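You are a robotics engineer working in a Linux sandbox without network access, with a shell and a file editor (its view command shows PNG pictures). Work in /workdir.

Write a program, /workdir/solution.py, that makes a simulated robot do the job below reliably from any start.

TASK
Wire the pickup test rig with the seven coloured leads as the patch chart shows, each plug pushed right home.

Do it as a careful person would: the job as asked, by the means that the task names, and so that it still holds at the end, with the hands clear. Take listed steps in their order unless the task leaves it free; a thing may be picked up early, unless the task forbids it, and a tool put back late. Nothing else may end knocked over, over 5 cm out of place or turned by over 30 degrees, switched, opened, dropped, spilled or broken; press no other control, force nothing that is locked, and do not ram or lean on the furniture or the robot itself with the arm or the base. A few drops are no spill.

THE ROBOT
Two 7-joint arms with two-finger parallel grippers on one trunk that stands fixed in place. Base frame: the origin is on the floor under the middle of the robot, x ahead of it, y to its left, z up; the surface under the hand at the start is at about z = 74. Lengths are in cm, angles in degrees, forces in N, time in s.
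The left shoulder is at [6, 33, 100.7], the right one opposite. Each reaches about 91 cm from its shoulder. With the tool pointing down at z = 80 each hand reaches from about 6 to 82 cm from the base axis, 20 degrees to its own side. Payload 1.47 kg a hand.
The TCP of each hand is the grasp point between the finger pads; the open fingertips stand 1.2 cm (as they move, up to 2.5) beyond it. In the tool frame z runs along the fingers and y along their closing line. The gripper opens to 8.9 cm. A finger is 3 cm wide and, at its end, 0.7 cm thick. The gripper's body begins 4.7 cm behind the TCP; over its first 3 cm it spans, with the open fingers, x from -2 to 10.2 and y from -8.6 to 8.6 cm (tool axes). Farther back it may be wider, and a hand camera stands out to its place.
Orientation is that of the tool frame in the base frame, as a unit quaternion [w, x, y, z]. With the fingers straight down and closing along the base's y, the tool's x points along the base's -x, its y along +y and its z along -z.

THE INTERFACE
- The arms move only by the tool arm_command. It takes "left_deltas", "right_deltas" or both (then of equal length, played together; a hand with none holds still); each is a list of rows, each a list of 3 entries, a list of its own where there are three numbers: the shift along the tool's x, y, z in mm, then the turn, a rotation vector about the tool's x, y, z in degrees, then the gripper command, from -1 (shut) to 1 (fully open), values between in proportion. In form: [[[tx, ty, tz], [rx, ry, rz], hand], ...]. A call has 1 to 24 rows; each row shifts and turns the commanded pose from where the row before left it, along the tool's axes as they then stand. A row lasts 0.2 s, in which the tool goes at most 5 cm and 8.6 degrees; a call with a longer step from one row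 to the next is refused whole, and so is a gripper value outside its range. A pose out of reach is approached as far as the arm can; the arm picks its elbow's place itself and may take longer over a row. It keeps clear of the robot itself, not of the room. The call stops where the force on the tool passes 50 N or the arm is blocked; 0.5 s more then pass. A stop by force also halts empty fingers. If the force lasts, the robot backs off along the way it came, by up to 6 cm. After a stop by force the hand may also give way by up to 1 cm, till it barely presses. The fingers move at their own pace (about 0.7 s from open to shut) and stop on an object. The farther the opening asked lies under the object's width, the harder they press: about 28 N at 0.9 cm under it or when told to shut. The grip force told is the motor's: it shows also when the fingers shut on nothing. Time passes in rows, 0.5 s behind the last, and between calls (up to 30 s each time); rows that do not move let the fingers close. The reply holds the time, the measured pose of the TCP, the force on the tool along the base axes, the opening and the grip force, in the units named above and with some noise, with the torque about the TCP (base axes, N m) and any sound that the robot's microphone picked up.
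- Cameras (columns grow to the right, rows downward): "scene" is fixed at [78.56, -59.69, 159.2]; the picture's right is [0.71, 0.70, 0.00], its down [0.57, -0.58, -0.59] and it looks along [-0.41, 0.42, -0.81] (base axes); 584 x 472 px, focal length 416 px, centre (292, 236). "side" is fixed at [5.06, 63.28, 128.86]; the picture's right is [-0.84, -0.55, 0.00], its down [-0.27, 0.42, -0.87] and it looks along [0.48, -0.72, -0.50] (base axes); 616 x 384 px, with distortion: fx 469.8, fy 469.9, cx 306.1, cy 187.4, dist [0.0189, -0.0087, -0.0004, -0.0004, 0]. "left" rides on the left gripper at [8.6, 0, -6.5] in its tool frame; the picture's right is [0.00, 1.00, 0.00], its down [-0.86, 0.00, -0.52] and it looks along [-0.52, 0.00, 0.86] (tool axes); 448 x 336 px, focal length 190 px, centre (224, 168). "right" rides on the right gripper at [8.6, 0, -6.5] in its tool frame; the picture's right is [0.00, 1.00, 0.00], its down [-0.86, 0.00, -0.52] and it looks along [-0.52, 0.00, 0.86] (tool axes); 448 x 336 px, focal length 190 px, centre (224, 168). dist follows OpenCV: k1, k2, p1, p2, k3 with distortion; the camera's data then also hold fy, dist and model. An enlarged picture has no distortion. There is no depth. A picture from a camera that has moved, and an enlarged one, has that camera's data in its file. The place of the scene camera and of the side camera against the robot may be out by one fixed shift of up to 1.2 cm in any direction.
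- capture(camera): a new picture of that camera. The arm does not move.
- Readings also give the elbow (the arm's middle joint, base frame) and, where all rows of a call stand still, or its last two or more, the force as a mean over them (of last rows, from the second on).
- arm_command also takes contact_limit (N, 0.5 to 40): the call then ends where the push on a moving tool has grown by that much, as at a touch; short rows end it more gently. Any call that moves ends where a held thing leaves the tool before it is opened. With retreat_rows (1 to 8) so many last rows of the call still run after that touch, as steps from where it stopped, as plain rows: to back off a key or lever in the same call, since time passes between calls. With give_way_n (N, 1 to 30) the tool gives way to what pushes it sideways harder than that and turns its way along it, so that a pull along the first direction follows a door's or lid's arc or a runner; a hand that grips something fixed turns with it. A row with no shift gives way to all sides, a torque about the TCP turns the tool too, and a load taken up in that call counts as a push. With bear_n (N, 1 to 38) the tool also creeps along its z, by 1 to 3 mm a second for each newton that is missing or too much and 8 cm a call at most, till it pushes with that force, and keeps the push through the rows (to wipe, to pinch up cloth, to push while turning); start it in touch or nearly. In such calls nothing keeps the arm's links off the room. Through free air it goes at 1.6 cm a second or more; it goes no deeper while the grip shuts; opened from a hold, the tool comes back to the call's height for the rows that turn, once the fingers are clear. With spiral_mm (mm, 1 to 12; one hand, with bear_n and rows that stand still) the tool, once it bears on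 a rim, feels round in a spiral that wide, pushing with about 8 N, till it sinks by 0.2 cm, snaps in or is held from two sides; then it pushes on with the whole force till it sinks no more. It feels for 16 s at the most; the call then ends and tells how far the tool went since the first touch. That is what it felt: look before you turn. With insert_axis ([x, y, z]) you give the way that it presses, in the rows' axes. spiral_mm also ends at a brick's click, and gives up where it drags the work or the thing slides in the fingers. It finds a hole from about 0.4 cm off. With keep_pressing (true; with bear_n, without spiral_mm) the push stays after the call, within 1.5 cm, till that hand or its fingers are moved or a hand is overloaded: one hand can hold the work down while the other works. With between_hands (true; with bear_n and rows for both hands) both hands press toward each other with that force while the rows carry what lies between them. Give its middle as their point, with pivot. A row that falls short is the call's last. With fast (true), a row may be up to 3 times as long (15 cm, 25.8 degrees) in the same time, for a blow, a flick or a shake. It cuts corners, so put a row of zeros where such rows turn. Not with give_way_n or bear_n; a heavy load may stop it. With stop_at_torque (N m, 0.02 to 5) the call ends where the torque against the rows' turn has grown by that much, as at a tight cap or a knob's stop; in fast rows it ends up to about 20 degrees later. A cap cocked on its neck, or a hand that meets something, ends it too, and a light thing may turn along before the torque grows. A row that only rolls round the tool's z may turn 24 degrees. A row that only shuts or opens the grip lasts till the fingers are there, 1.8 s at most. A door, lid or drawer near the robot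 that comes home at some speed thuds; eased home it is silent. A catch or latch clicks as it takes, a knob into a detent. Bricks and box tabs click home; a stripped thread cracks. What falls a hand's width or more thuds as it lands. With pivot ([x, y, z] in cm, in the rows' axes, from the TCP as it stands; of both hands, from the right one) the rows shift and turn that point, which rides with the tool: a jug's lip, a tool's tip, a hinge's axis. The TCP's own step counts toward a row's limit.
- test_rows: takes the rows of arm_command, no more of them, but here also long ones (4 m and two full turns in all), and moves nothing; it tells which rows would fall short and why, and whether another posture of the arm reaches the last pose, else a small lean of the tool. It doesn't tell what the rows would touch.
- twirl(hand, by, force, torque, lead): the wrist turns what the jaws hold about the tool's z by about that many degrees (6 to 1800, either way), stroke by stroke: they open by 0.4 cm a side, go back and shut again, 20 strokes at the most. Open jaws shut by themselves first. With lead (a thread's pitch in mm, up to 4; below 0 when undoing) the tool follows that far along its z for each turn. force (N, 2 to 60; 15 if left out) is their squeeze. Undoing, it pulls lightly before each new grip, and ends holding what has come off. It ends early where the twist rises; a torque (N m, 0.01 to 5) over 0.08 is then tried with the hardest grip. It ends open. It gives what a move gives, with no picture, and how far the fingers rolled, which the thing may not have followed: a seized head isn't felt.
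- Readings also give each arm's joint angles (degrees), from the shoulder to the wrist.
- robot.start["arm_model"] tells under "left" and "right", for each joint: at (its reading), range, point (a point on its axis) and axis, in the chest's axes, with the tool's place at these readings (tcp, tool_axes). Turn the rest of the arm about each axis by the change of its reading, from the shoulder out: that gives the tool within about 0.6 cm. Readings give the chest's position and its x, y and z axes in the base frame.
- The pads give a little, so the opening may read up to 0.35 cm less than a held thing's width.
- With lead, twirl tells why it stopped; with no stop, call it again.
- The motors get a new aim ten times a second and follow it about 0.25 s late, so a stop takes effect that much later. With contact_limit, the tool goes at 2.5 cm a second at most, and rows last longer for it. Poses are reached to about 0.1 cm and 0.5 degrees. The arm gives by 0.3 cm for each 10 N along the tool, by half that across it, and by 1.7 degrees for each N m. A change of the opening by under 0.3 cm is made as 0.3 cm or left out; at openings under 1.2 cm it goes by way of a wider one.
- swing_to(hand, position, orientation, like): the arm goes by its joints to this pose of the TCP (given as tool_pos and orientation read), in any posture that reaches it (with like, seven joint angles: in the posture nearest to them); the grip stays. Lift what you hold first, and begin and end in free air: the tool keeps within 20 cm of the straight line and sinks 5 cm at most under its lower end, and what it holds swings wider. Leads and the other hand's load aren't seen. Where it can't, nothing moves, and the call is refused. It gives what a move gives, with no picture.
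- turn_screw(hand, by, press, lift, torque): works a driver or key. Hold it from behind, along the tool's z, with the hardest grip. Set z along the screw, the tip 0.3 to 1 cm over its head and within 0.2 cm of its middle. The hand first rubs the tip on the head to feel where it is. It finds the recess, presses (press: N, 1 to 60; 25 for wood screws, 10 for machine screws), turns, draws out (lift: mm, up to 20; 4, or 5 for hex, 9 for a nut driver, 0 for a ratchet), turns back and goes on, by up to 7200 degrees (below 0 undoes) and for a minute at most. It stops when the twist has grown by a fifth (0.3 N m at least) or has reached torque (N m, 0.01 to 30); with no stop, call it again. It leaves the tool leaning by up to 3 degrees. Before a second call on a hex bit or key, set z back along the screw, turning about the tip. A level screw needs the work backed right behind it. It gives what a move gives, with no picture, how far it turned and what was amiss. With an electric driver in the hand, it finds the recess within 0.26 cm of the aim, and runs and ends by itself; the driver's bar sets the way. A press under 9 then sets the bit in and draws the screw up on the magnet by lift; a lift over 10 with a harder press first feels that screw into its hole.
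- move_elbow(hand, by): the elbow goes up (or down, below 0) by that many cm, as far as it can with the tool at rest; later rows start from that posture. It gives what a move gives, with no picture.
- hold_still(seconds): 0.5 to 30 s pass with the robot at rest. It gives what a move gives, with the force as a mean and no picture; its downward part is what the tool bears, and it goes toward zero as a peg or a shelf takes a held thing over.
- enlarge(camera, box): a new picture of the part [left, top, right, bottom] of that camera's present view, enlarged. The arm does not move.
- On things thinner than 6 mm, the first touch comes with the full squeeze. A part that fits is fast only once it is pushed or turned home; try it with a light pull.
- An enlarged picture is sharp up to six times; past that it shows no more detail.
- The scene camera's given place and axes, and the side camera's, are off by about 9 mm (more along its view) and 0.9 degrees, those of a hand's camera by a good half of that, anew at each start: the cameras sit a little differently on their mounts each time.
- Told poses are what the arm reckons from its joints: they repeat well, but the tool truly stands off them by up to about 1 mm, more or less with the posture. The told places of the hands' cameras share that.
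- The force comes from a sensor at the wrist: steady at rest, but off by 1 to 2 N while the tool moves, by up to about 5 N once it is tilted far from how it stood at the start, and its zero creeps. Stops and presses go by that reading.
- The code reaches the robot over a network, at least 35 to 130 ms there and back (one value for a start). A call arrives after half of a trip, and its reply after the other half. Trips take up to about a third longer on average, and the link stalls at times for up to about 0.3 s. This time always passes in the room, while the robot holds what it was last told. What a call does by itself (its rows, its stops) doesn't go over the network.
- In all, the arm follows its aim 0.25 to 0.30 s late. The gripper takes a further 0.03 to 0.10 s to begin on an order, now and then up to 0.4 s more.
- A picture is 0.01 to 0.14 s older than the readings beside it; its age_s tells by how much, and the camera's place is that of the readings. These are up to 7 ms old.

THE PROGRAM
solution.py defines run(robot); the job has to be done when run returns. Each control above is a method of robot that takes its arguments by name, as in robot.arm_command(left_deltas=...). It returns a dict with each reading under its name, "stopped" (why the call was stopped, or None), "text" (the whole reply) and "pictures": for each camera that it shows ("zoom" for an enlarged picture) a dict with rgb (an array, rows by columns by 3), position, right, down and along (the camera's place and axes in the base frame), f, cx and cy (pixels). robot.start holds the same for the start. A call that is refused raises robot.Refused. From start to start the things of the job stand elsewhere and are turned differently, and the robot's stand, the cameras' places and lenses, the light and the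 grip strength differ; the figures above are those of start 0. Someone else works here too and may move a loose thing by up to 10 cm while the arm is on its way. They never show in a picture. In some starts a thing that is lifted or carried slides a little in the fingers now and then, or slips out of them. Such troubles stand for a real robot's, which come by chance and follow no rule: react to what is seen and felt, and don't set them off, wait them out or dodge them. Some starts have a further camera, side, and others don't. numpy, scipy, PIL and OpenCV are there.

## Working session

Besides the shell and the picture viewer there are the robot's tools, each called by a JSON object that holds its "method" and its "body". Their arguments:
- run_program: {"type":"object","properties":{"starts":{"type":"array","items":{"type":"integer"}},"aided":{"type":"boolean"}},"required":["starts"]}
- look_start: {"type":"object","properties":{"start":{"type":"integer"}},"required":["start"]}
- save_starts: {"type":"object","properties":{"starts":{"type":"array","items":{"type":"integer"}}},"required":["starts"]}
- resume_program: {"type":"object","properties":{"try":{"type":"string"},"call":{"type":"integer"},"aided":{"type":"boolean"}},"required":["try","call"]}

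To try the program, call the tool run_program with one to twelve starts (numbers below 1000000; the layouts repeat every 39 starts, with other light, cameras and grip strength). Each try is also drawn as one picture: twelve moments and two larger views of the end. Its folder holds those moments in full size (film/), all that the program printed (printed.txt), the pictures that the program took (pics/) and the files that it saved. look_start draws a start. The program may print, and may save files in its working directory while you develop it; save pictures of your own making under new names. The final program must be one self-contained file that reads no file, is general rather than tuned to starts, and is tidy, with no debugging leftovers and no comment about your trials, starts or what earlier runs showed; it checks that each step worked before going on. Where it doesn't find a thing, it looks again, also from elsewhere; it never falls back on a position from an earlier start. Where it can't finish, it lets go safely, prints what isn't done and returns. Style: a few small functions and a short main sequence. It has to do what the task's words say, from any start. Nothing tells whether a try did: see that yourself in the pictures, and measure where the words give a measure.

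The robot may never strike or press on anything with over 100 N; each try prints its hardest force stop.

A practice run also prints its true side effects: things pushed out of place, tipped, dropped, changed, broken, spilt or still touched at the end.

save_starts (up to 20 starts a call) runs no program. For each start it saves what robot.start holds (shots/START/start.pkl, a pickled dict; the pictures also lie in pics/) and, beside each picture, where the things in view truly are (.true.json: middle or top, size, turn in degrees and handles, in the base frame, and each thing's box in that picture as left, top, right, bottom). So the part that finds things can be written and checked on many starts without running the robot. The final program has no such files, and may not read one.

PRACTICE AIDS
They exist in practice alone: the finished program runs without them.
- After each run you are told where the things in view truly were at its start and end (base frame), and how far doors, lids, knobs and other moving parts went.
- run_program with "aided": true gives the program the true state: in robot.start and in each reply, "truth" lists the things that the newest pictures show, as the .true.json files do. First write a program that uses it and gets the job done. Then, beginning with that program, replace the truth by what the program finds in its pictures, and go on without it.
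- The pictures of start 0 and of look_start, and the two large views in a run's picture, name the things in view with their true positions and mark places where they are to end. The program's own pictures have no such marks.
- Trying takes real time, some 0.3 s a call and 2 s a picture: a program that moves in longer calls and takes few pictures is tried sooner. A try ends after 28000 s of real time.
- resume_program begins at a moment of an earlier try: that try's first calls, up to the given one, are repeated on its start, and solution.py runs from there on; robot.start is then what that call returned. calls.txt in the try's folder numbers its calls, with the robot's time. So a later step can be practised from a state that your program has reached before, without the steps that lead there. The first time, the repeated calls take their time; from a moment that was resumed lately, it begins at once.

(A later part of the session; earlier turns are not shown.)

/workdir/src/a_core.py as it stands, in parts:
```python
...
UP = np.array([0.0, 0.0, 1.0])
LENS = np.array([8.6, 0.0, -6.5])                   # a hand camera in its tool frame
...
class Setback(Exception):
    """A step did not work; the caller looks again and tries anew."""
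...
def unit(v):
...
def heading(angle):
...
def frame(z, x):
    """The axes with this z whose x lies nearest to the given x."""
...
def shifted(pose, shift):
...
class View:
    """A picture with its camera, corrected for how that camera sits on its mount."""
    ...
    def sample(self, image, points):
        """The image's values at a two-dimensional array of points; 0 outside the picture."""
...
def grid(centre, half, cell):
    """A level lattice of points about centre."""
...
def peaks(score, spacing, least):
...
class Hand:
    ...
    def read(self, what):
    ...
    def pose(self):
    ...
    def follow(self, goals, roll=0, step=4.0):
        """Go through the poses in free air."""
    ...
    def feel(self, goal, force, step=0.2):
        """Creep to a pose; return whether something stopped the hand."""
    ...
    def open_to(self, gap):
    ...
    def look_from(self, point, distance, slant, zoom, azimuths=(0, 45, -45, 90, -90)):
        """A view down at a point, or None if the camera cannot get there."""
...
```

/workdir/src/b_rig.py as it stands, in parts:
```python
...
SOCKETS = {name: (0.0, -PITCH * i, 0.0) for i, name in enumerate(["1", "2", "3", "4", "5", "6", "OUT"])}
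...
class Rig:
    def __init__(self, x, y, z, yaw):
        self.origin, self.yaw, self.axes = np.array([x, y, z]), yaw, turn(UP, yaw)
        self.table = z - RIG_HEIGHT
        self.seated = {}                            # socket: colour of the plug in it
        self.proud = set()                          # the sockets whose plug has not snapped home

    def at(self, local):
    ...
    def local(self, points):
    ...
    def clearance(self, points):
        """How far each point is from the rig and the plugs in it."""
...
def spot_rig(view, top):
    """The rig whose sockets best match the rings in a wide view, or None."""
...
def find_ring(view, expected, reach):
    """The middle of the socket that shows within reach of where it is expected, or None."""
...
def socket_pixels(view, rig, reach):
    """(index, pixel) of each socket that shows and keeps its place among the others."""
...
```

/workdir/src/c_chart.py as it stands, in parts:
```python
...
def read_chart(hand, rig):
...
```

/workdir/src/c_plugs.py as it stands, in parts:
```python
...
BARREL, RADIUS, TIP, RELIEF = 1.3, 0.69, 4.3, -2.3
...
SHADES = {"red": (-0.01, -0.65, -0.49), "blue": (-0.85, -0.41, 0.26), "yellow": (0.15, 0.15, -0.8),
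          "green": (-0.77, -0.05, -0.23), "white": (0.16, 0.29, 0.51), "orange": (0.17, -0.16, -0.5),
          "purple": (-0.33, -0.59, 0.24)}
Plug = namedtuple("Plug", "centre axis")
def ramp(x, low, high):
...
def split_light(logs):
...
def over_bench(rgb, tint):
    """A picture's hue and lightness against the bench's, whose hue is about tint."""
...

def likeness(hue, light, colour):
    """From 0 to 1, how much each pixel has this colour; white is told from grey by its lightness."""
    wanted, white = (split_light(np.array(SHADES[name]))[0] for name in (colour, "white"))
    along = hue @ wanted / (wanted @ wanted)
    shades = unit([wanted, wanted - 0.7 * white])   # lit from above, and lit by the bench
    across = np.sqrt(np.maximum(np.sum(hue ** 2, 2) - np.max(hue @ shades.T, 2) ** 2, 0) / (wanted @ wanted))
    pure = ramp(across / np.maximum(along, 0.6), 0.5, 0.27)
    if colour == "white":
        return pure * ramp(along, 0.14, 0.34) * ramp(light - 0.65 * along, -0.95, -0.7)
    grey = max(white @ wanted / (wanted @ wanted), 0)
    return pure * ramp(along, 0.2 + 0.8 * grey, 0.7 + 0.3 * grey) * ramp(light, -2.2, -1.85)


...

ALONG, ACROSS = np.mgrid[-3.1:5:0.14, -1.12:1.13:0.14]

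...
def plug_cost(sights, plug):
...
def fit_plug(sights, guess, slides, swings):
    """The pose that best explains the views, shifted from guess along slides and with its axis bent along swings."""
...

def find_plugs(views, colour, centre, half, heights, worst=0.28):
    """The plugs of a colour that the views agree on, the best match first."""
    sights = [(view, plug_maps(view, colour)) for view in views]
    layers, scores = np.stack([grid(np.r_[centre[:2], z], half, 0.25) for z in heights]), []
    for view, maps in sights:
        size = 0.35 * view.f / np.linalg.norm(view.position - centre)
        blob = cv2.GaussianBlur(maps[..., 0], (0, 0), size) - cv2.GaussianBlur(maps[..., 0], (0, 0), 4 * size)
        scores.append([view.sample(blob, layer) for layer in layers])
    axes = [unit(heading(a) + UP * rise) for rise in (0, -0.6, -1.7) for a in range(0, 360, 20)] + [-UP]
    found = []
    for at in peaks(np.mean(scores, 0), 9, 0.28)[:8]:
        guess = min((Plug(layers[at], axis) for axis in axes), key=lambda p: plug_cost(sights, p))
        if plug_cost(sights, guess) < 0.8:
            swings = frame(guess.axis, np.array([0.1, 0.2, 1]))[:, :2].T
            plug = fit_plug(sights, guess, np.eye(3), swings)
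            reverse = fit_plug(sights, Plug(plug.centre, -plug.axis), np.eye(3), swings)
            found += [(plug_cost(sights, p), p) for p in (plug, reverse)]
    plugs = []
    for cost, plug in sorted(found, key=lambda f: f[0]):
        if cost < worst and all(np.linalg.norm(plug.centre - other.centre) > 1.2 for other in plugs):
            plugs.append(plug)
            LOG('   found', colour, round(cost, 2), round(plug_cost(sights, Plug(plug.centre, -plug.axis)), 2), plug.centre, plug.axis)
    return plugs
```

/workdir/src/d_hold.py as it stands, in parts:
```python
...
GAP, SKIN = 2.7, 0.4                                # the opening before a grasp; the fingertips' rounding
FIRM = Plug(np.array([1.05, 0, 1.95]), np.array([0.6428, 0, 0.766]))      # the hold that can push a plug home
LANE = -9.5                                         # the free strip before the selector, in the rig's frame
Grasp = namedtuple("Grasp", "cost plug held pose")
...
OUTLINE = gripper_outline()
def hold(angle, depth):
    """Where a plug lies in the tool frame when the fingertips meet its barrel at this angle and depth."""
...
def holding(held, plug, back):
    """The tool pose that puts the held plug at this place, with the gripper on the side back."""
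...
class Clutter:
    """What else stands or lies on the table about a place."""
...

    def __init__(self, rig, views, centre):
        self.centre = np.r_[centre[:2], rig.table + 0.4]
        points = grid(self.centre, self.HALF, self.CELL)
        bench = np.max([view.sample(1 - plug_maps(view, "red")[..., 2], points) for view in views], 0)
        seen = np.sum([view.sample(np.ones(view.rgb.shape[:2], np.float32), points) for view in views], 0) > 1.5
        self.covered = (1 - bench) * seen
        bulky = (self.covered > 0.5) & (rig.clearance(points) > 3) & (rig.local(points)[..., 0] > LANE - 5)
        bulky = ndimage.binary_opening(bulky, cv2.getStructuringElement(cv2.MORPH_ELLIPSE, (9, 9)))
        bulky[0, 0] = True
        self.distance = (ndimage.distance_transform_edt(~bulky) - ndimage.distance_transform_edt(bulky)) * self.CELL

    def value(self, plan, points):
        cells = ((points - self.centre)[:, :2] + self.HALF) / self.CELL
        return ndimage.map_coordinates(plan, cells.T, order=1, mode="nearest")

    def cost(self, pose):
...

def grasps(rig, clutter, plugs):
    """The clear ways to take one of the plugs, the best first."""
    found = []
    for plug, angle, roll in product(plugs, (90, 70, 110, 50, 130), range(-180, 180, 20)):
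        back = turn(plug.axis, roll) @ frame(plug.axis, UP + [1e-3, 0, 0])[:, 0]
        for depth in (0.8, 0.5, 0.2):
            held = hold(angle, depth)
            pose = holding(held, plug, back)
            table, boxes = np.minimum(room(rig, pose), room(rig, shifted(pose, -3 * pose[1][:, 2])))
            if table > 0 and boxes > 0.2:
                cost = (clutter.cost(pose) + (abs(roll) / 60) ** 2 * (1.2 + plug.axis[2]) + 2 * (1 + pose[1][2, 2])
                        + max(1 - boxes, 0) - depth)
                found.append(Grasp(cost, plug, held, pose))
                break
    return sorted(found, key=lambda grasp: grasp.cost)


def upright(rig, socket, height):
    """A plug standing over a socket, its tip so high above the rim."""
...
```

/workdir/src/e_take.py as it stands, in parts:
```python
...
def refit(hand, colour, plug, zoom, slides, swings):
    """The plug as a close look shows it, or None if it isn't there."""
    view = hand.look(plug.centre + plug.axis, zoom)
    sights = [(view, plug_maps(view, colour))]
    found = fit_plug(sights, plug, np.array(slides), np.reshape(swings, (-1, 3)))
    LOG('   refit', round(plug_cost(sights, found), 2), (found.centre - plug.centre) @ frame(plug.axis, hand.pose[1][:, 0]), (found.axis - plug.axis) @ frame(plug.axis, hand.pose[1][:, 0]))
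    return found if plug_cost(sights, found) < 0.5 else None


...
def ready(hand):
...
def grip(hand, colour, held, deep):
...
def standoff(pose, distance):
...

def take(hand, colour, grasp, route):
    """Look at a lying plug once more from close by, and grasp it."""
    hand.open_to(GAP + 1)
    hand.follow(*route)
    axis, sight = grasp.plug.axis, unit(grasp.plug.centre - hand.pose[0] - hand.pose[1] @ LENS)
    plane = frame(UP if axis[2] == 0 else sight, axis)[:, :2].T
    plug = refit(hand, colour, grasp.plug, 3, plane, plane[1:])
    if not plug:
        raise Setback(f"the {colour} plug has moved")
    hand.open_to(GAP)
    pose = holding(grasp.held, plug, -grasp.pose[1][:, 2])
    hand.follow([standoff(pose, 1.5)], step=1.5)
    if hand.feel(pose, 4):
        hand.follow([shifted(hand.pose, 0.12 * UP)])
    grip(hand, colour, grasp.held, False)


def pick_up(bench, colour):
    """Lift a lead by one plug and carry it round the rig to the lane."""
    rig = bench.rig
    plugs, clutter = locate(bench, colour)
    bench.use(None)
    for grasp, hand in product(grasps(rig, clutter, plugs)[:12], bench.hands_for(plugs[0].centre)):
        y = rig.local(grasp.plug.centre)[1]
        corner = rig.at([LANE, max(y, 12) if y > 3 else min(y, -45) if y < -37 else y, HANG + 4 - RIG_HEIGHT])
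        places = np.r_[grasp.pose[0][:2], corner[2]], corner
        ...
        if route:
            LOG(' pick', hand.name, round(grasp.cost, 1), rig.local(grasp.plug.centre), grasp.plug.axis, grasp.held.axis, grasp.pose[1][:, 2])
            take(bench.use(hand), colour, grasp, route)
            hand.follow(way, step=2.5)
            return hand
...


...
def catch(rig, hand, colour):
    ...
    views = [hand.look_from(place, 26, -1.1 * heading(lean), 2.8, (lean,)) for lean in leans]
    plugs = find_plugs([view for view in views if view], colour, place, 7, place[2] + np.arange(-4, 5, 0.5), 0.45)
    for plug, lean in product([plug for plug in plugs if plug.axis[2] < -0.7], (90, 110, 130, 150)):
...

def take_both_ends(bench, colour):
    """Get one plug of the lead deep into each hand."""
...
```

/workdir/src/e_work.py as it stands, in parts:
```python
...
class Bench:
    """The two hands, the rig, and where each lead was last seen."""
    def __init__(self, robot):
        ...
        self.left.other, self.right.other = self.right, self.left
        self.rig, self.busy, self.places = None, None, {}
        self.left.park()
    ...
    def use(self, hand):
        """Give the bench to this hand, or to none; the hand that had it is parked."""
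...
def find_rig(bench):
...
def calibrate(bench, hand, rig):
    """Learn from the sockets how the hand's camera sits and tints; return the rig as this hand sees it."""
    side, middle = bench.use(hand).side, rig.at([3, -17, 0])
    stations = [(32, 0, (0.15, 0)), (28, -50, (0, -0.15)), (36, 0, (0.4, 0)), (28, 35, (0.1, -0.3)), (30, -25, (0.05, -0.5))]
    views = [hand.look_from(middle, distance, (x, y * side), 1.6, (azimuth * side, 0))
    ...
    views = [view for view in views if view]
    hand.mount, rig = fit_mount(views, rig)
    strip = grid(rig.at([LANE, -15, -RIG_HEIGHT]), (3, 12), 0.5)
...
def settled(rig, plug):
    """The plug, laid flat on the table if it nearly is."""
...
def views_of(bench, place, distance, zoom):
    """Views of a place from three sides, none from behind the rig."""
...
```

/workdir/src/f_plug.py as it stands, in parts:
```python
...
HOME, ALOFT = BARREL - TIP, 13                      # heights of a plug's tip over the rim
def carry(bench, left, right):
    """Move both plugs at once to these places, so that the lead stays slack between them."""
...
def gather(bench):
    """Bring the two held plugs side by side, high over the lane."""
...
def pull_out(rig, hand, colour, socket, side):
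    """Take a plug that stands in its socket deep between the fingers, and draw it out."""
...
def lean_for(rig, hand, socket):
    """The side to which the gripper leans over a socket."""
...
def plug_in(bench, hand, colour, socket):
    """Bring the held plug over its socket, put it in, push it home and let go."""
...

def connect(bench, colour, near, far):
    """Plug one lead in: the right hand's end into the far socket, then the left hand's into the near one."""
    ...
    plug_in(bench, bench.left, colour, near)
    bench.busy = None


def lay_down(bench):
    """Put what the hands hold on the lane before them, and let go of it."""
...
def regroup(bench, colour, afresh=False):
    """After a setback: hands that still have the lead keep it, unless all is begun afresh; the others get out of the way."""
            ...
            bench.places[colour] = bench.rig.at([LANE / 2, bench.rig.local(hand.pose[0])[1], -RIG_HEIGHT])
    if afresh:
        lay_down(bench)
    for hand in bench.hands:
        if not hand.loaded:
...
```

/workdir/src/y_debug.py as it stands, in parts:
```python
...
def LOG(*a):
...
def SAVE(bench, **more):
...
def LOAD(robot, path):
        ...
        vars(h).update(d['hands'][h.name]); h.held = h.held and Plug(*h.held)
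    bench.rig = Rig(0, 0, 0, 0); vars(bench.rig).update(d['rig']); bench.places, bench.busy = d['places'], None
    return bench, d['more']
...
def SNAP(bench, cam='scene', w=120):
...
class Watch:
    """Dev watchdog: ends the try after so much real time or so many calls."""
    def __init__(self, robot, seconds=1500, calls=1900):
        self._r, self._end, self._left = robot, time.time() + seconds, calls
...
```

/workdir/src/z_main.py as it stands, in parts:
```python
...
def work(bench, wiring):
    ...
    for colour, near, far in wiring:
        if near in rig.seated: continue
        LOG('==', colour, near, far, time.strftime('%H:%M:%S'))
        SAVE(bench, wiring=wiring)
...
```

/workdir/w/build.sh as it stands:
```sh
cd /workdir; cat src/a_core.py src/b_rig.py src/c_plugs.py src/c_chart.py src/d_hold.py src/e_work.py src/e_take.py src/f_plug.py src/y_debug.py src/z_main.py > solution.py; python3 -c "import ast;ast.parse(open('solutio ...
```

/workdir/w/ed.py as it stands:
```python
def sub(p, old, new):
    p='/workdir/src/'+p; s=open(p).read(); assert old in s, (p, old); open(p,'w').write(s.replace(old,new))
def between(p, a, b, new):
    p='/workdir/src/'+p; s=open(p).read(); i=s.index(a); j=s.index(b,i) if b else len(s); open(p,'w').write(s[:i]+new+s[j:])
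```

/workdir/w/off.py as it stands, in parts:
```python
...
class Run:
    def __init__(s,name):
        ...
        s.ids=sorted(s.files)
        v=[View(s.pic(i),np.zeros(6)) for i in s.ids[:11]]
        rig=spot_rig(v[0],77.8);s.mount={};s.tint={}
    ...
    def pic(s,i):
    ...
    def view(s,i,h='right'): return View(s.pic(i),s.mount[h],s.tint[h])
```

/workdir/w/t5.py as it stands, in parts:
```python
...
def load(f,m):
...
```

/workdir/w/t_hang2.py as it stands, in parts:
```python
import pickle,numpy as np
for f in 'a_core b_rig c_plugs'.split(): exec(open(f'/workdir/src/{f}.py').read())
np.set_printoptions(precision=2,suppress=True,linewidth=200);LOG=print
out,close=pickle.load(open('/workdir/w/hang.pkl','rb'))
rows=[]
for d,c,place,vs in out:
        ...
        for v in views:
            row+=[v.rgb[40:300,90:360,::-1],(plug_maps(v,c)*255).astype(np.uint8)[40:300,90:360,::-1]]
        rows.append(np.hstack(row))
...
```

View /workdir/w/m.png

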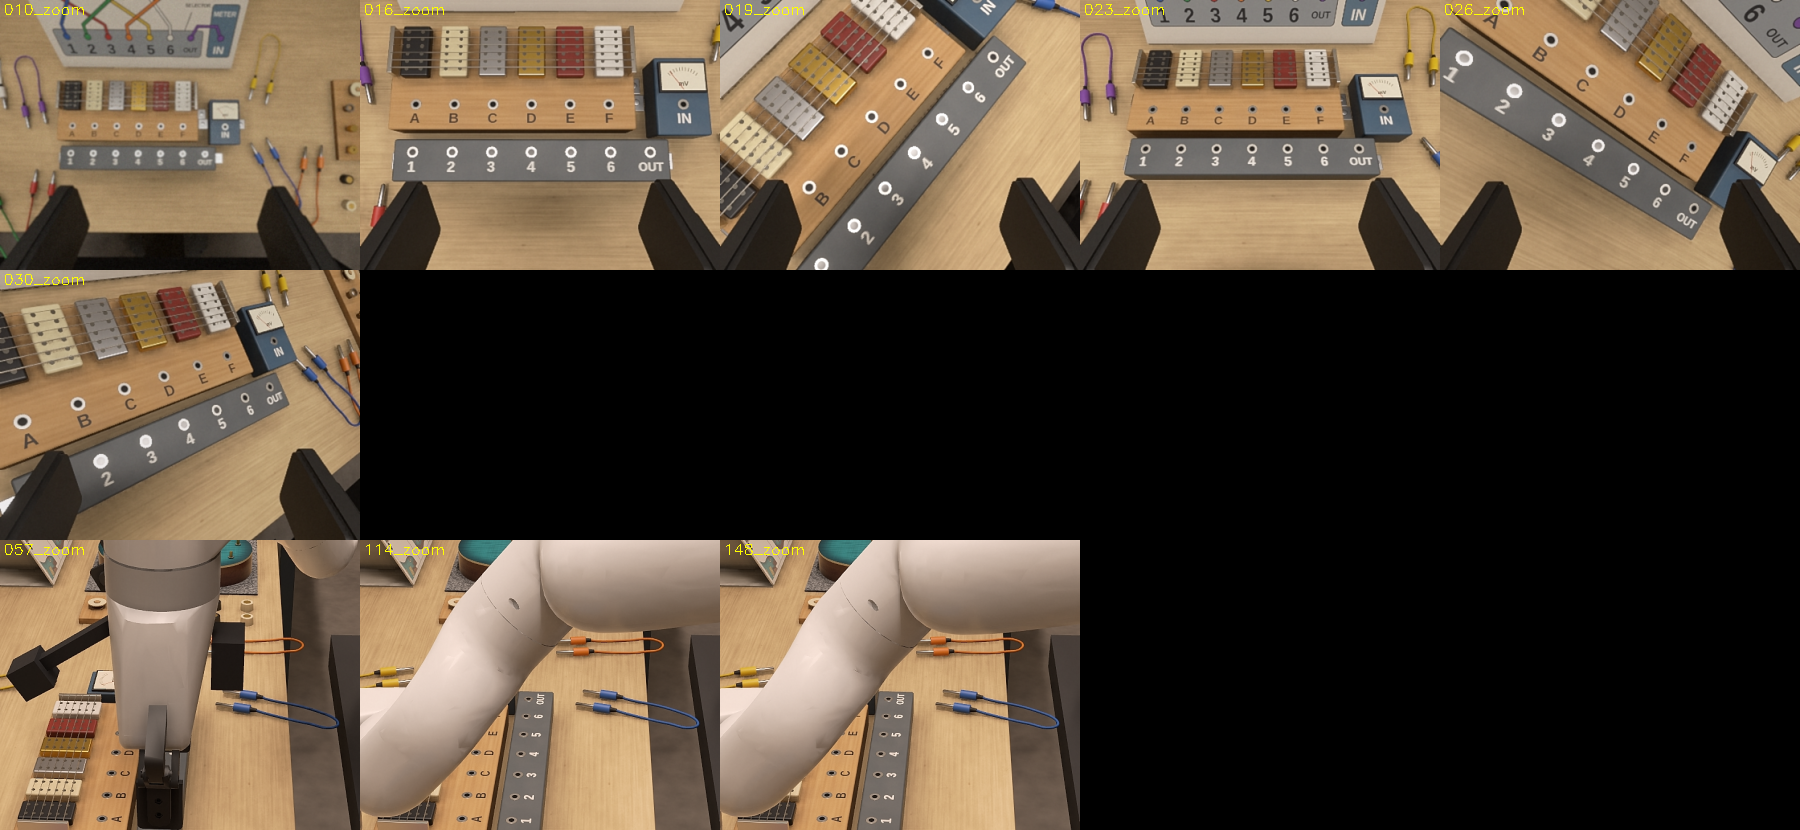

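```bash
cd /workdir && cat > w/t_c.py <<'E'
exec(open('/workdir/w/off.py').read())
class R2(Run):
    def __init__(s,name):
        s.d=sorted(glob.glob(f'/workdir/runs/{name}*'))[0]
        s.files={int(os.path.basename(f).split('_')[0]):f for f in glob.glob(s.d+'/pics/*.png') if '/000_' not in f};s.ids=sorted(s.files)
R=R2('038_start44');v=[View(R.pic(i),np.zeros(6)) for i in R.ids]
rig=spot_rig(v[0],77.83);print(rig.origin,rig.yaw)
for x in v[1:]:print([i for i,_ in socket_pixels(x,rig,1.6)])
R=Run('038_start45');print(R.rig.origin,R.ids[:30])
vs=[R.view(i,'left') for i in R.ids if 75<i<100][:3]
c=Clutter(R.rig,vs,np.array([55.3,36,74.7]))
pl=Plug(R.rig.at([14.72,24.8,-3.14]),unit([-.98,-.19,0]));pose=holding(hold(90,.8),pl,UP)
im=cv2.cvtColor((c.covered*255).astype(np.uint8),cv2.COLOR_GRAY2BGR);im[c.distance<0]=(0,0,255)
for p in pose[0]+OUTLINE@pose[1].T:
    a,b=((p-c.centre)[:2]+24)/.25
    if p[2]<90: im[int(a),int(b)]=(0,255,0)
im=cv2.resize(im[::-1,::-1],(336,336),interpolation=cv2.INTER_NEAREST)
cv2.imwrite('/workdir/w/m.png',np.hstack([x.rgb[...,::-1] for x in vs]+[im]))
E
python3 w/t_c.py; python3 - <<'E'
import json,glob
for f in glob.glob('/workdir/shots/6/pics/*scene.true.json')+glob.glob('/workdir/shots/6/*scene.true.json'):
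    t=json.load(open(f));t=t if isinstance(t,list) else t['things']
    for x in t:
        if 'plug' not in x['name'] and 'lead' not in x['name'] and 'socket' not in x['name']:print(x['name'],x.get('centre') or x.get('top'),x.get('size'))
E
```

```text
[42.6  19.6  77.83] 0.0
[0, 1, 2, 3, 4, 5, 6, 7, 8, 9, 10, 11, 12, 13]
[2, 8, 9, 10, 11]
[0, 1, 2, 3, 4, 5, 6, 7, 8, 9, 10, 11, 12, 13]
[1, 2, 3, 4, 5, 6, 8, 9, 10, 11, 12]
[4, 8, 9, 10, 11]
[43.15 13.74 77.85] [10, 17, 20, 24, 27, 31, 39, 42, 46, 49, 53, 56, 57, 66, 70, 74, 80, 84, 87, 92, 96, 99, 109, 114, 128, 131, 134, 144, 148, 164]
```

View /workdir/w/m.png

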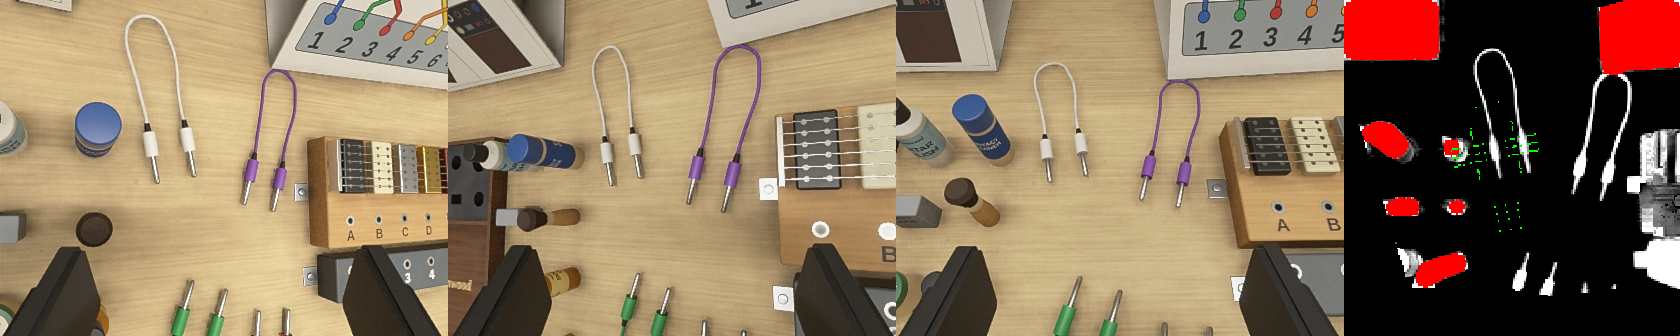

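```bash
cd /workdir && python3 - <<'E'
exec(open('/workdir/w/ed.py').read())
between('c_plugs.py','def likeness','ALONG, ACROSS =','''def likeness(hue, light, colour, bounce):
    """From 0 to 1, how much each pixel has this colour when that much of its light comes off the bench."""
    own, white = (split_light(np.array(SHADES[name]))[0] for name in (colour, "white"))
    wanted = own - bounce * white * (colour != "white")
    along = hue @ wanted / (wanted @ wanted)
    across = np.linalg.norm(hue - along[..., None] * wanted, axis=2) / np.linalg.norm(wanted)
    pure = ramp(across / np.maximum(along, 0.6), 0.5, 0.27)
    if colour == "white":                           # told from grey by its lightness
        return pure * ramp(along, 0.14, 0.34) * ramp(light - 0.65 * along, -0.95, -0.7)
    grey = max(white @ wanted / (wanted @ wanted), 0)
    return pure * ramp(along, 0.2 + 0.8 * grey, 0.7 + 0.3 * grey) * ramp(light, -2.2, -1.85)


def plug_maps(view, colour, standing=False):
    """Per pixel: is it the barrel's colour, is it black, is it anything but bench."""
    hue, light = over_bench(view.rgb, view.tint)
    barrel = np.max([likeness(hue, light, colour, bounce) for bounce in ((0, 1) if standing else (0,))], 0)
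    black = ramp(light, -0.3, -0.8) * (1 - barrel)
    thing = ramp(np.linalg.norm(hue, axis=2) + 0.3 * np.abs(light), 0.08, 0.2)
    return np.dstack([barrel, black, thing]).astype(np.float32)


''')
between('c_plugs.py','def find_plugs',None,'''def find_plugs(views, colour, centre, half, heights, hanging=False):
    """The plugs of a colour that the views agree on, the best match first."""
    sights = [(view, plug_maps(view, colour, hanging)) for view in views]
    layers, scores = np.stack([grid(np.r_[centre[:2], z], half, 0.25) for z in heights]), []
    for view, maps in sights:
        size = 0.35 * view.f / np.linalg.norm(view.position - centre)
        blob = cv2.GaussianBlur(maps[..., 0], (0, 0), size) - cv2.GaussianBlur(maps[..., 0], (0, 0), 4 * size)
        scores.append([view.sample(blob, layer) for layer in layers])
    rises = (-1.7, -4) if hanging else (0, -0.6, -1.7)
    axes = [unit(heading(a) + UP * rise) for rise in rises for a in range(0, 360, 20)] + [-UP]
    found = []
    for at in peaks(np.mean(scores, 0), 9, 0.28)[:8]:
        guess = min((Plug(layers[at], axis) for axis in axes), key=lambda p: plug_cost(sights, p))
        if plug_cost(sights, guess) < 0.8:
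            swings = frame(guess.axis, np.array([0.1, 0.2, 1]))[:, :2].T
            found.append(fit_plug(sights, guess, np.eye(3), swings))
            if not hanging:
                found.append(fit_plug(sights, Plug(found[-1].centre, -found[-1].axis), np.eye(3), swings))
    plugs = []
    for plug in sorted(found, key=lambda p: plug_cost(sights, p)):
        if plug_cost(sights, plug) < 0.28 and all(np.linalg.norm(plug.centre - other.centre) > 1.2 for other in plugs):
            plugs.append(plug)
            LOG('   found', colour, round(plug_cost(sights, plug), 2), plug.centre, plug.axis)
    if hanging and found and not plugs: LOG('   best only', round(min(plug_cost(sights, p) for p in found), 2))
    return plugs
''')
sub('e_take.py','place[2] + np.arange(-4, 5, 0.5), 0.45)','place[2] + np.arange(-4, 5, 0.5), True)')
sub('e_take.py','plug_maps(view, colour))]','plug_maps(view, colour, plug.axis[2] < -0.7))]')
between('d_hold.py','    def __init__(self, rig, views, centre)','    def value','''    def __init__(self, rig, views, centre):
        self.centre = np.r_[centre[:2], rig.table + 0.4]
        points = grid(self.centre, self.HALF, self.CELL)
        maps = [(view, np.dstack([1 - plug_maps(view, "red")[..., 2], np.ones(view.rgb.shape[:2], np.float32)])) for view in views]
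        layers = []
        for height in (0, 2.5, 5, 7.5):
            bench, seen = np.moveaxis([view.sample(image, points + height * UP) for view, image in maps], -1, 0)
            layers.append((1 - bench.max(0)) * (seen.sum(0) > 1.5))
        self.covered, disc = layers[0], cv2.getStructuringElement(cv2.MORPH_ELLIPSE, (9, 9))
        open_table = (rig.clearance(points) > 5) & (rig.local(points)[..., 0] > LANE - 3)
        bulky = np.any([ndimage.binary_opening((layer > 0.5) & open_table, disc) for layer in layers], 0)
        bulky[0, 0] = True
        self.distance = (ndimage.distance_transform_edt(~bulky) - ndimage.distance_transform_edt(bulky)) * self.CELL

''')
sub('d_hold.py','''def grasps(rig, clutter, plugs):
    """The clear ways to take one of the plugs, the best first."""''','''def grasps(rig, clutter, plugs, tried):
    """The clear ways to take one of the plugs, the best first; poses that were tried come later."""''')
sub('d_hold.py','''                found.append(Grasp(cost, plug, held, pose))''','''                cost += 1.5 * sum(np.linalg.norm(pose[0] - earlier[0]) < 1.5 and pose[1][:, 2] @ earlier[1][:, 2] > 0.92 for earlier in tried)
                found.append(Grasp(cost, plug, held, pose))''')
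sub('e_work.py','self.rig, self.busy, self.places = None, None, {}','self.rig, self.busy, self.places, self.tried = None, None, {}, []')
between('e_work.py','    stations = [','    hand.mount, rig','''    stations = [(32, 0, 0.15, 0), (28, -50, 0, -0.15), (36, 0, 0.4, 0), (28, 35, 0.1, -0.3), (30, -25, 0.05, -0.5),
                (33, 25, 0.45, 0.3), (33, -30, 0.5, -0.4), (34, 15, -0.2, 0), (31, 0, 0.2, 0.45), (34, 0, 0.7, 0)]
    views = (hand.look_from(middle, distance, (x, y * side), 1.6, (azimuth * side, 0)) for distance, azimuth, x, y in stations)
    views = list(islice((view for view in views if view and len(socket_pixels(view, rig, 1.6)) >= 7), 5))
''')
sub('e_work.py','side, middle = bench.use(hand).side, rig.at([3, -17, 0])','side, middle, hand.mount = bench.use(hand).side, rig.at([3, -17, 0]), np.zeros(6)')
between('e_take.py','def take(hand','def pick_up','''def take(hand, colour, grasp, route):
    """Come down gently over a lying plug, look at it once more, and grasp it."""
    (*way, near), roll = route
    hand.open_to(GAP + 1)
    hand.follow(way, roll)
    if hand.feel(near, 8, step=0.5):
        raise Setback(f"something stands in the way to the {colour} plug")
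    hand.follow([near])
    axis, sight = grasp.plug.axis, unit(grasp.plug.centre - hand.pose[0] - hand.pose[1] @ LENS)
    plane = frame(UP if axis[2] == 0 else sight, axis)[:, :2].T
    plug = refit(hand, colour, grasp.plug, 3, plane, plane[1:])
    if not plug:
        raise Setback(f"the {colour} plug has moved")
    hand.open_to(GAP)
    pose = holding(grasp.held, plug, -grasp.pose[1][:, 2])
    if hand.feel(standoff(pose, 1.5), 8, step=0.5):
        raise Setback(f"something stands in the way to the {colour} plug")
    hand.follow([standoff(pose, 1.5)])
    if hand.feel(pose, 4):
        hand.follow([shifted(hand.pose, 0.12 * UP)])
    grip(hand, colour, grasp.held, False)


''')
sub('e_take.py','grasps(rig, clutter, plugs)[:12]','grasps(rig, clutter, plugs, bench.tried)[:12]')
sub('e_take.py','''            take(bench.use(hand)''','''            bench.tried.append(grasp.pose)
            take(bench.use(hand)''')
sub('b_rig.py','''        self.proud = set()                          # the sockets whose plug has not snapped home
''','')
between('f_plug.py','def connect','def lay_down','''def unplug(bench, hand, colour, socket):
    """Take a lead's seated end out again, to get at its other end."""
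    side = lean_for(bench.rig, hand, socket)
    route = hand.route(holding(FIRM, upright(bench.rig, socket, 6), side))
    if not route:
        raise Setback(f"the {hand.name} hand cannot reach socket {socket}")
    hand.follow(*route)
    pull_out(bench.rig, hand, colour, socket, side)
    regroup(bench, colour)


def connect(bench, colour, near, far):
    """Plug one lead in: the right hand's end into the far socket, then the left hand's into the near one."""
    rig = bench.rig
    if near in rig.seated:
        unplug(bench, bench.left, colour, near)
    elif far in rig.seated and not ready(bench.left):
        unplug(bench, bench.right, colour, far)
    if far not in rig.seated:
        take_both_ends(bench, colour)
        gather(bench)
        carry(bench, rig.at([-6, SOCKETS[far][1] + 7, TIP + ALOFT]), upright(rig, far, ALOFT).centre)
        plug_in(bench, bench.right, colour, far)
    plug_in(bench, bench.left, colour, near)
    bench.busy = None


''')
sub('f_plug.py','''    if afresh:
        lay_down(bench)
''','''    bench.busy = None
    if afresh:
        lay_down(bench)
''')
sub('f_plug.py','''    if near in rig.seated:
        unplug''','''    bench.use(None)
    if near in rig.seated:
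        unplug''')
sub('y_debug.py',"bench.places, bench.busy = d['places'], None","bench.places, bench.busy, bench.tried = d['places'], None, []")
open('/workdir/src/z_main.py','w').write('''

# ---------------------------------------------------------------- the job

def survey(bench):
    """Find the rig, calibrate both hands' cameras on it, and return the chart's wiring."""
    for last_try in (False, False, True):
        try:
            rig = find_rig(bench)
            calibrate(bench, bench.left, rig)
            bench.rig = calibrate(bench, bench.right, rig)
            return read_chart(bench.right, bench.rig)
        except Setback as setback:
            LOG('SETBACK', setback)
            if last_try:
                raise


def is_wired(rig, lead):
    return all(socket in rig.seated for socket in lead[1:])


def wire(bench, lead):
    """Plug a lead in, trying again after each setback; the hands end empty."""
    LOG('==', *lead, time.strftime('%H:%M:%S'))
    SAVE(bench)
    for attempt in range(7):
        try:
            if attempt:
                regroup(bench, lead[0], afresh=attempt % 3 == 0)
            if attempt < 6 and not is_wired(bench.rig, lead):
                connect(bench, *lead)
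            SNAP(bench)
            return
        except Setback as setback:
            LOG('SETBACK', setback, [h.read('joint angles').round() for h in bench.hands], [h.read('finger_gap') for h in bench.hands])
            SNAP(bench)


def inspect(bench):
    """Look at the plugged sockets again, and strike off those whose plug has come out."""
    rig = bench.rig
    for middle in (-7.5, -27.5):
        views = views_of(bench, rig.at([3, middle, 1]), 33, 2.0)
        for socket, colour in [item for item in rig.seated.items() if abs(SOCKETS[item[0]][1] - middle) < 10]:
            sights, home = [(view, plug_maps(view, colour, True)) for view in views], upright(rig, socket, HOME)
            plug = fit_plug(sights, home, np.eye(3), np.zeros((0, 3)))
            LOG('   inspect', socket, colour, round(plug_cost(sights, home), 2), round(plug_cost(sights, plug), 2), plug.centre - home.centre,
                [int(find_ring(view, rig.socket(socket), 0.3) is not None) for view in views])
    bench.use(None)


def run(robot):
    robot = Watch(robot)
    bench = Bench(robot)
    wiring = survey(bench)
    LOG(bench.rig.origin, bench.right.tint, bench.left.tint)
    for lead in wiring:
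        wire(bench, lead)
    inspect(bench)
    LOG('END', len(bench.rig.seated), bench.right.reading['t'])
''')
sub('y_debug.py','calls=1900','calls=2200')
sub('y_debug.py','seconds=1500','seconds=1800')
s=open('/workdir/w/off.py').read()
a=s.index("        v=[View(s.pic(i)");b=s.index("    def pic")
s=s[:a]+"""        import pickle
        d=pickle.load(open(sorted(glob.glob(s.d+'/state_*.pkl'))[0],'rb'))
        s.mount={h:v['mount'] for h,v in d['hands'].items()};s.tint={h:v['tint'] for h,v in d['hands'].items()}
        s.rig=Rig(*d['rig']['origin'],d['rig']['yaw'])
"""+s[b:]
open('/workdir/w/off.py','w').write(s)
E
sh w/build.sh; sed -i 's/,0.45)/,True)/; s/plug_maps(v,c)/plug_maps(v,c,True)/' w/t_hang2.py; python3 w/t_hang2.py | grep -v "^\["
cat > w/t_c.py <<'E'
exec(open('/workdir/w/off.py').read())
ims=[]
for d,h in (('038_start45','left'),('038_start42','left'),('038_start43','left'),('038_start47','left'),('038_start46','right'),('038_start41','right')):
    R=Run(d);f0=R.pic(R.ids[0])['f']/1.3
    ids=[i for i in R.ids if abs(R.pic(i)['f']/f0-2)<.03 and R.pic(i)['position'][2]<140][:3]
    vs=[R.view(i,h) for i in ids]
    mid=np.mean([v.position+v.axes[:,2]*33 for v in vs],0)
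    c=Clutter(R.rig,vs,mid)
    im=cv2.cvtColor((c.covered*255).astype(np.uint8),cv2.COLOR_GRAY2BGR);im[c.distance<0]=(0,0,255)
    col={'45':'white','42':'white','43':'white','47':'green','46':'yellow','41':'orange'}[d[-2:]]
    ps=[settled(R.rig,p) for p in find_plugs(vs,col,mid,13,R.rig.table+np.arange(.7,10,.5))]
    g=grasps(R.rig,c,ps[:2],[])[0];pose=g.pose;print(g.cost,pose[1][:,2])
    for p in pose[0]+OUTLINE@pose[1].T:
        a,b=((p-c.centre)[:2]+24)/.25
        if p[2]<90: im[int(a),int(b)]=(0,255,0)
    ims+=[vs[0].rgb[...,::-1],cv2.resize(im[::-1,::-1],(336,336),interpolation=cv2.INTER_NEAREST)]
cv2.imwrite('/workdir/w/m.png',cv2.resize(np.vstack([np.hstack(ims[:6]),np.hstack(ims[6:])]),None,fx=.75,fy=.75,interpolation=cv2.INTER_AREA))
E
python3 w/t_c.py; cd w; sed -i 's/%r\[2:4\]/%(r[2],0)/' t_find.py; timeout 400 python3 t_find.py white | cut -c1-150
```

```text
038_start42 white
   found white 0.09 [44.09 -3.38 80.4 ] [ 0.06  0.09 -0.99]
038_start43 white
   found white 0.09 [39.05 -3.24 80.29] [ 0.05  0.07 -1.  ]
038_start45 white
   found white 0.1 [34.28 -3.29 80.3 ] [ 0.05  0.09 -0.99]
038_start47 white
   found white 0.09 [44.33 -3.39 80.39] [ 0.06  0.09 -0.99]
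038_start41 orange
   best only 0.45
038_start46 green
   found green 0.12 [38.37  1.99 80.52] [-0.08 -0.23 -0.97]
037_start24 green
   found green 0.1 [47.82 -3.16 79.94] [-0.05  0.07 -1.  ]
   found white 0.11 [58.72 34.42 74.74] [-0.98 -0.2  -0.01]
   found white 0.13 [57.86 38.53 74.83] [-0.98 -0.19 -0.08]
0.2505184248700231 [ 0.34  0.07 -0.94]
   found white 0.11 [61.97 31.96 74.94] [-0.98  0.21 -0.01]
   found white 0.12 [61.1  27.89 74.97] [-0.97  0.21 -0.08]
-0.19999995542080456 [-0. -0. -1.]
   found white 0.13 [57.26 37.59 74.8 ] [-0.93  0.38  0.05]
   found white 0.14 [55.65 33.71 74.78] [-0.92  0.38 -0.01]
-0.1999998529616987 [-0. -0. -1.]
   found green 0.16 [48.35 21.29 74.63] [ 0.99  0.11 -0.02]
   found green 0.17 [47.89 25.42 74.66] [0.99 0.12 0.  ]
-0.19999998757300502 [-0.  0. -1.]
   found yellow 0.09 [ 69.32 -22.93  74.67] [-0.79 -0.61  0.03]
   found yellow 0.1 [ 66.78 -19.65  74.67] [-0.8  -0.6   0.04]
-0.07938489943208255 [ 0.27  0.21 -0.94]
   found orange 0.07 [ 59.98 -58.98  74.71] [0.98 0.18 0.02]
   found orange 0.07 [ 59.22 -54.87  74.71] [0.98 0.19 0.04]
-0.1999999669544677 [-0.  0. -1.]
0  l/wh:0.11/0.00(0.2,4) 0.13/0.00(0.2,4) 
24  l/wh:0.10/0.00(0.3,1) 0.12/0.00(0.3,2) 
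1  l/wh:0.13/0.00(0.3,3) 0.13/0.00(0.3,5) 
10  l/wh:0.16/0.00(0.3,3) 
11  l/wh:0.12/0.00(0.4,2) 0.13/0.00(0.3,5) 
12  l/wh:0.16/0.00(0.4,3) 0.22/0.00(0.4,14) 
14  l/wh:0.11/0.00(0.5,4) 0.19/0.00(0.5,18) 
26  l/wh:0.15/0.00(0.3,4) 0.19/0.00(0.3,14) 
27  l/wh:0.12/0.00(0.4,4) 0.14/0.00(0.3,6) 
3  l/wh:0.11/0.00(0.2,1) 0.12/0.00(0.2,3) 
4  l/wh:0.13/0.00(0.2,6) 0.27/0.00[81.3] 
5  l/wh:0.10/0.00(0.3,1) 0.10/0.00(0.3,3) 
```

View /workdir/w/m.png

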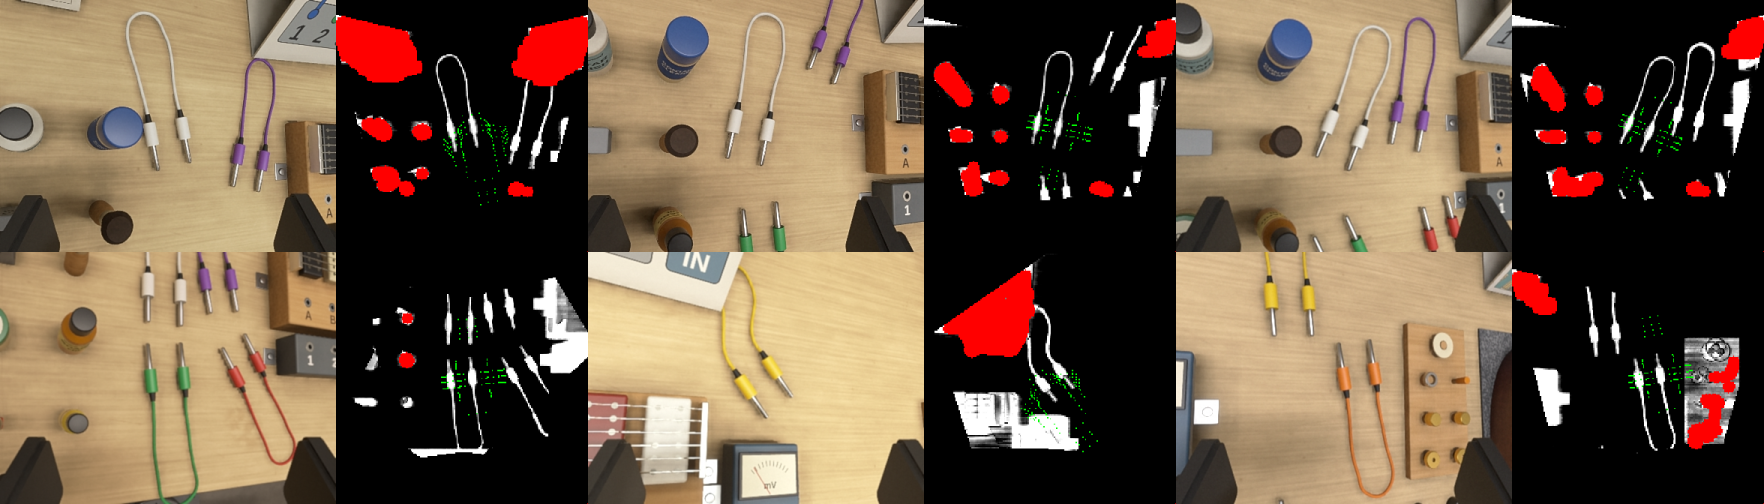

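```bash
cd /workdir && python3 - <<'E'
exec(open('/workdir/w/ed.py').read())
sub('c_plugs.py','''    plugs = []
    for plug in sorted(found, key=lambda p: plug_cost(sights, p)):
        if plug_cost(sights, plug) < 0.28 and all(''','''    found, plugs = sorted(((plug_cost(sights, plug), plug) for plug in found), key=lambda f: f[0]), []
    for cost, plug in found:
        if cost < min(0.28, found[0][0] + 0.1) and all(''')
sub('c_plugs.py',"round(plug_cost(sights, plug), 2), plug.centre","round(cost, 2), plug.centre")
sub('c_plugs.py',"round(min(plug_cost(sights, p) for p in found), 2)","round(found[0][0], 2)")
E
sh w/build.sh; ls runs/038_start40 runs/038_start40/film | tr '\n' ' '
```

```text
runs/038_start40: calls.txt film film.png log.txt pics printed.txt solution.py state_291.6.pkl state_66.4.pkl  runs/038_start40/film: 00_0s.png 01_27s.png 02_51s.png 03_71s.png 04_99s.png 05_127s.png 06_161s.png 07_203s.png 08_255s.png 09_303s.png 10_376s.png 11_463s.png 
```

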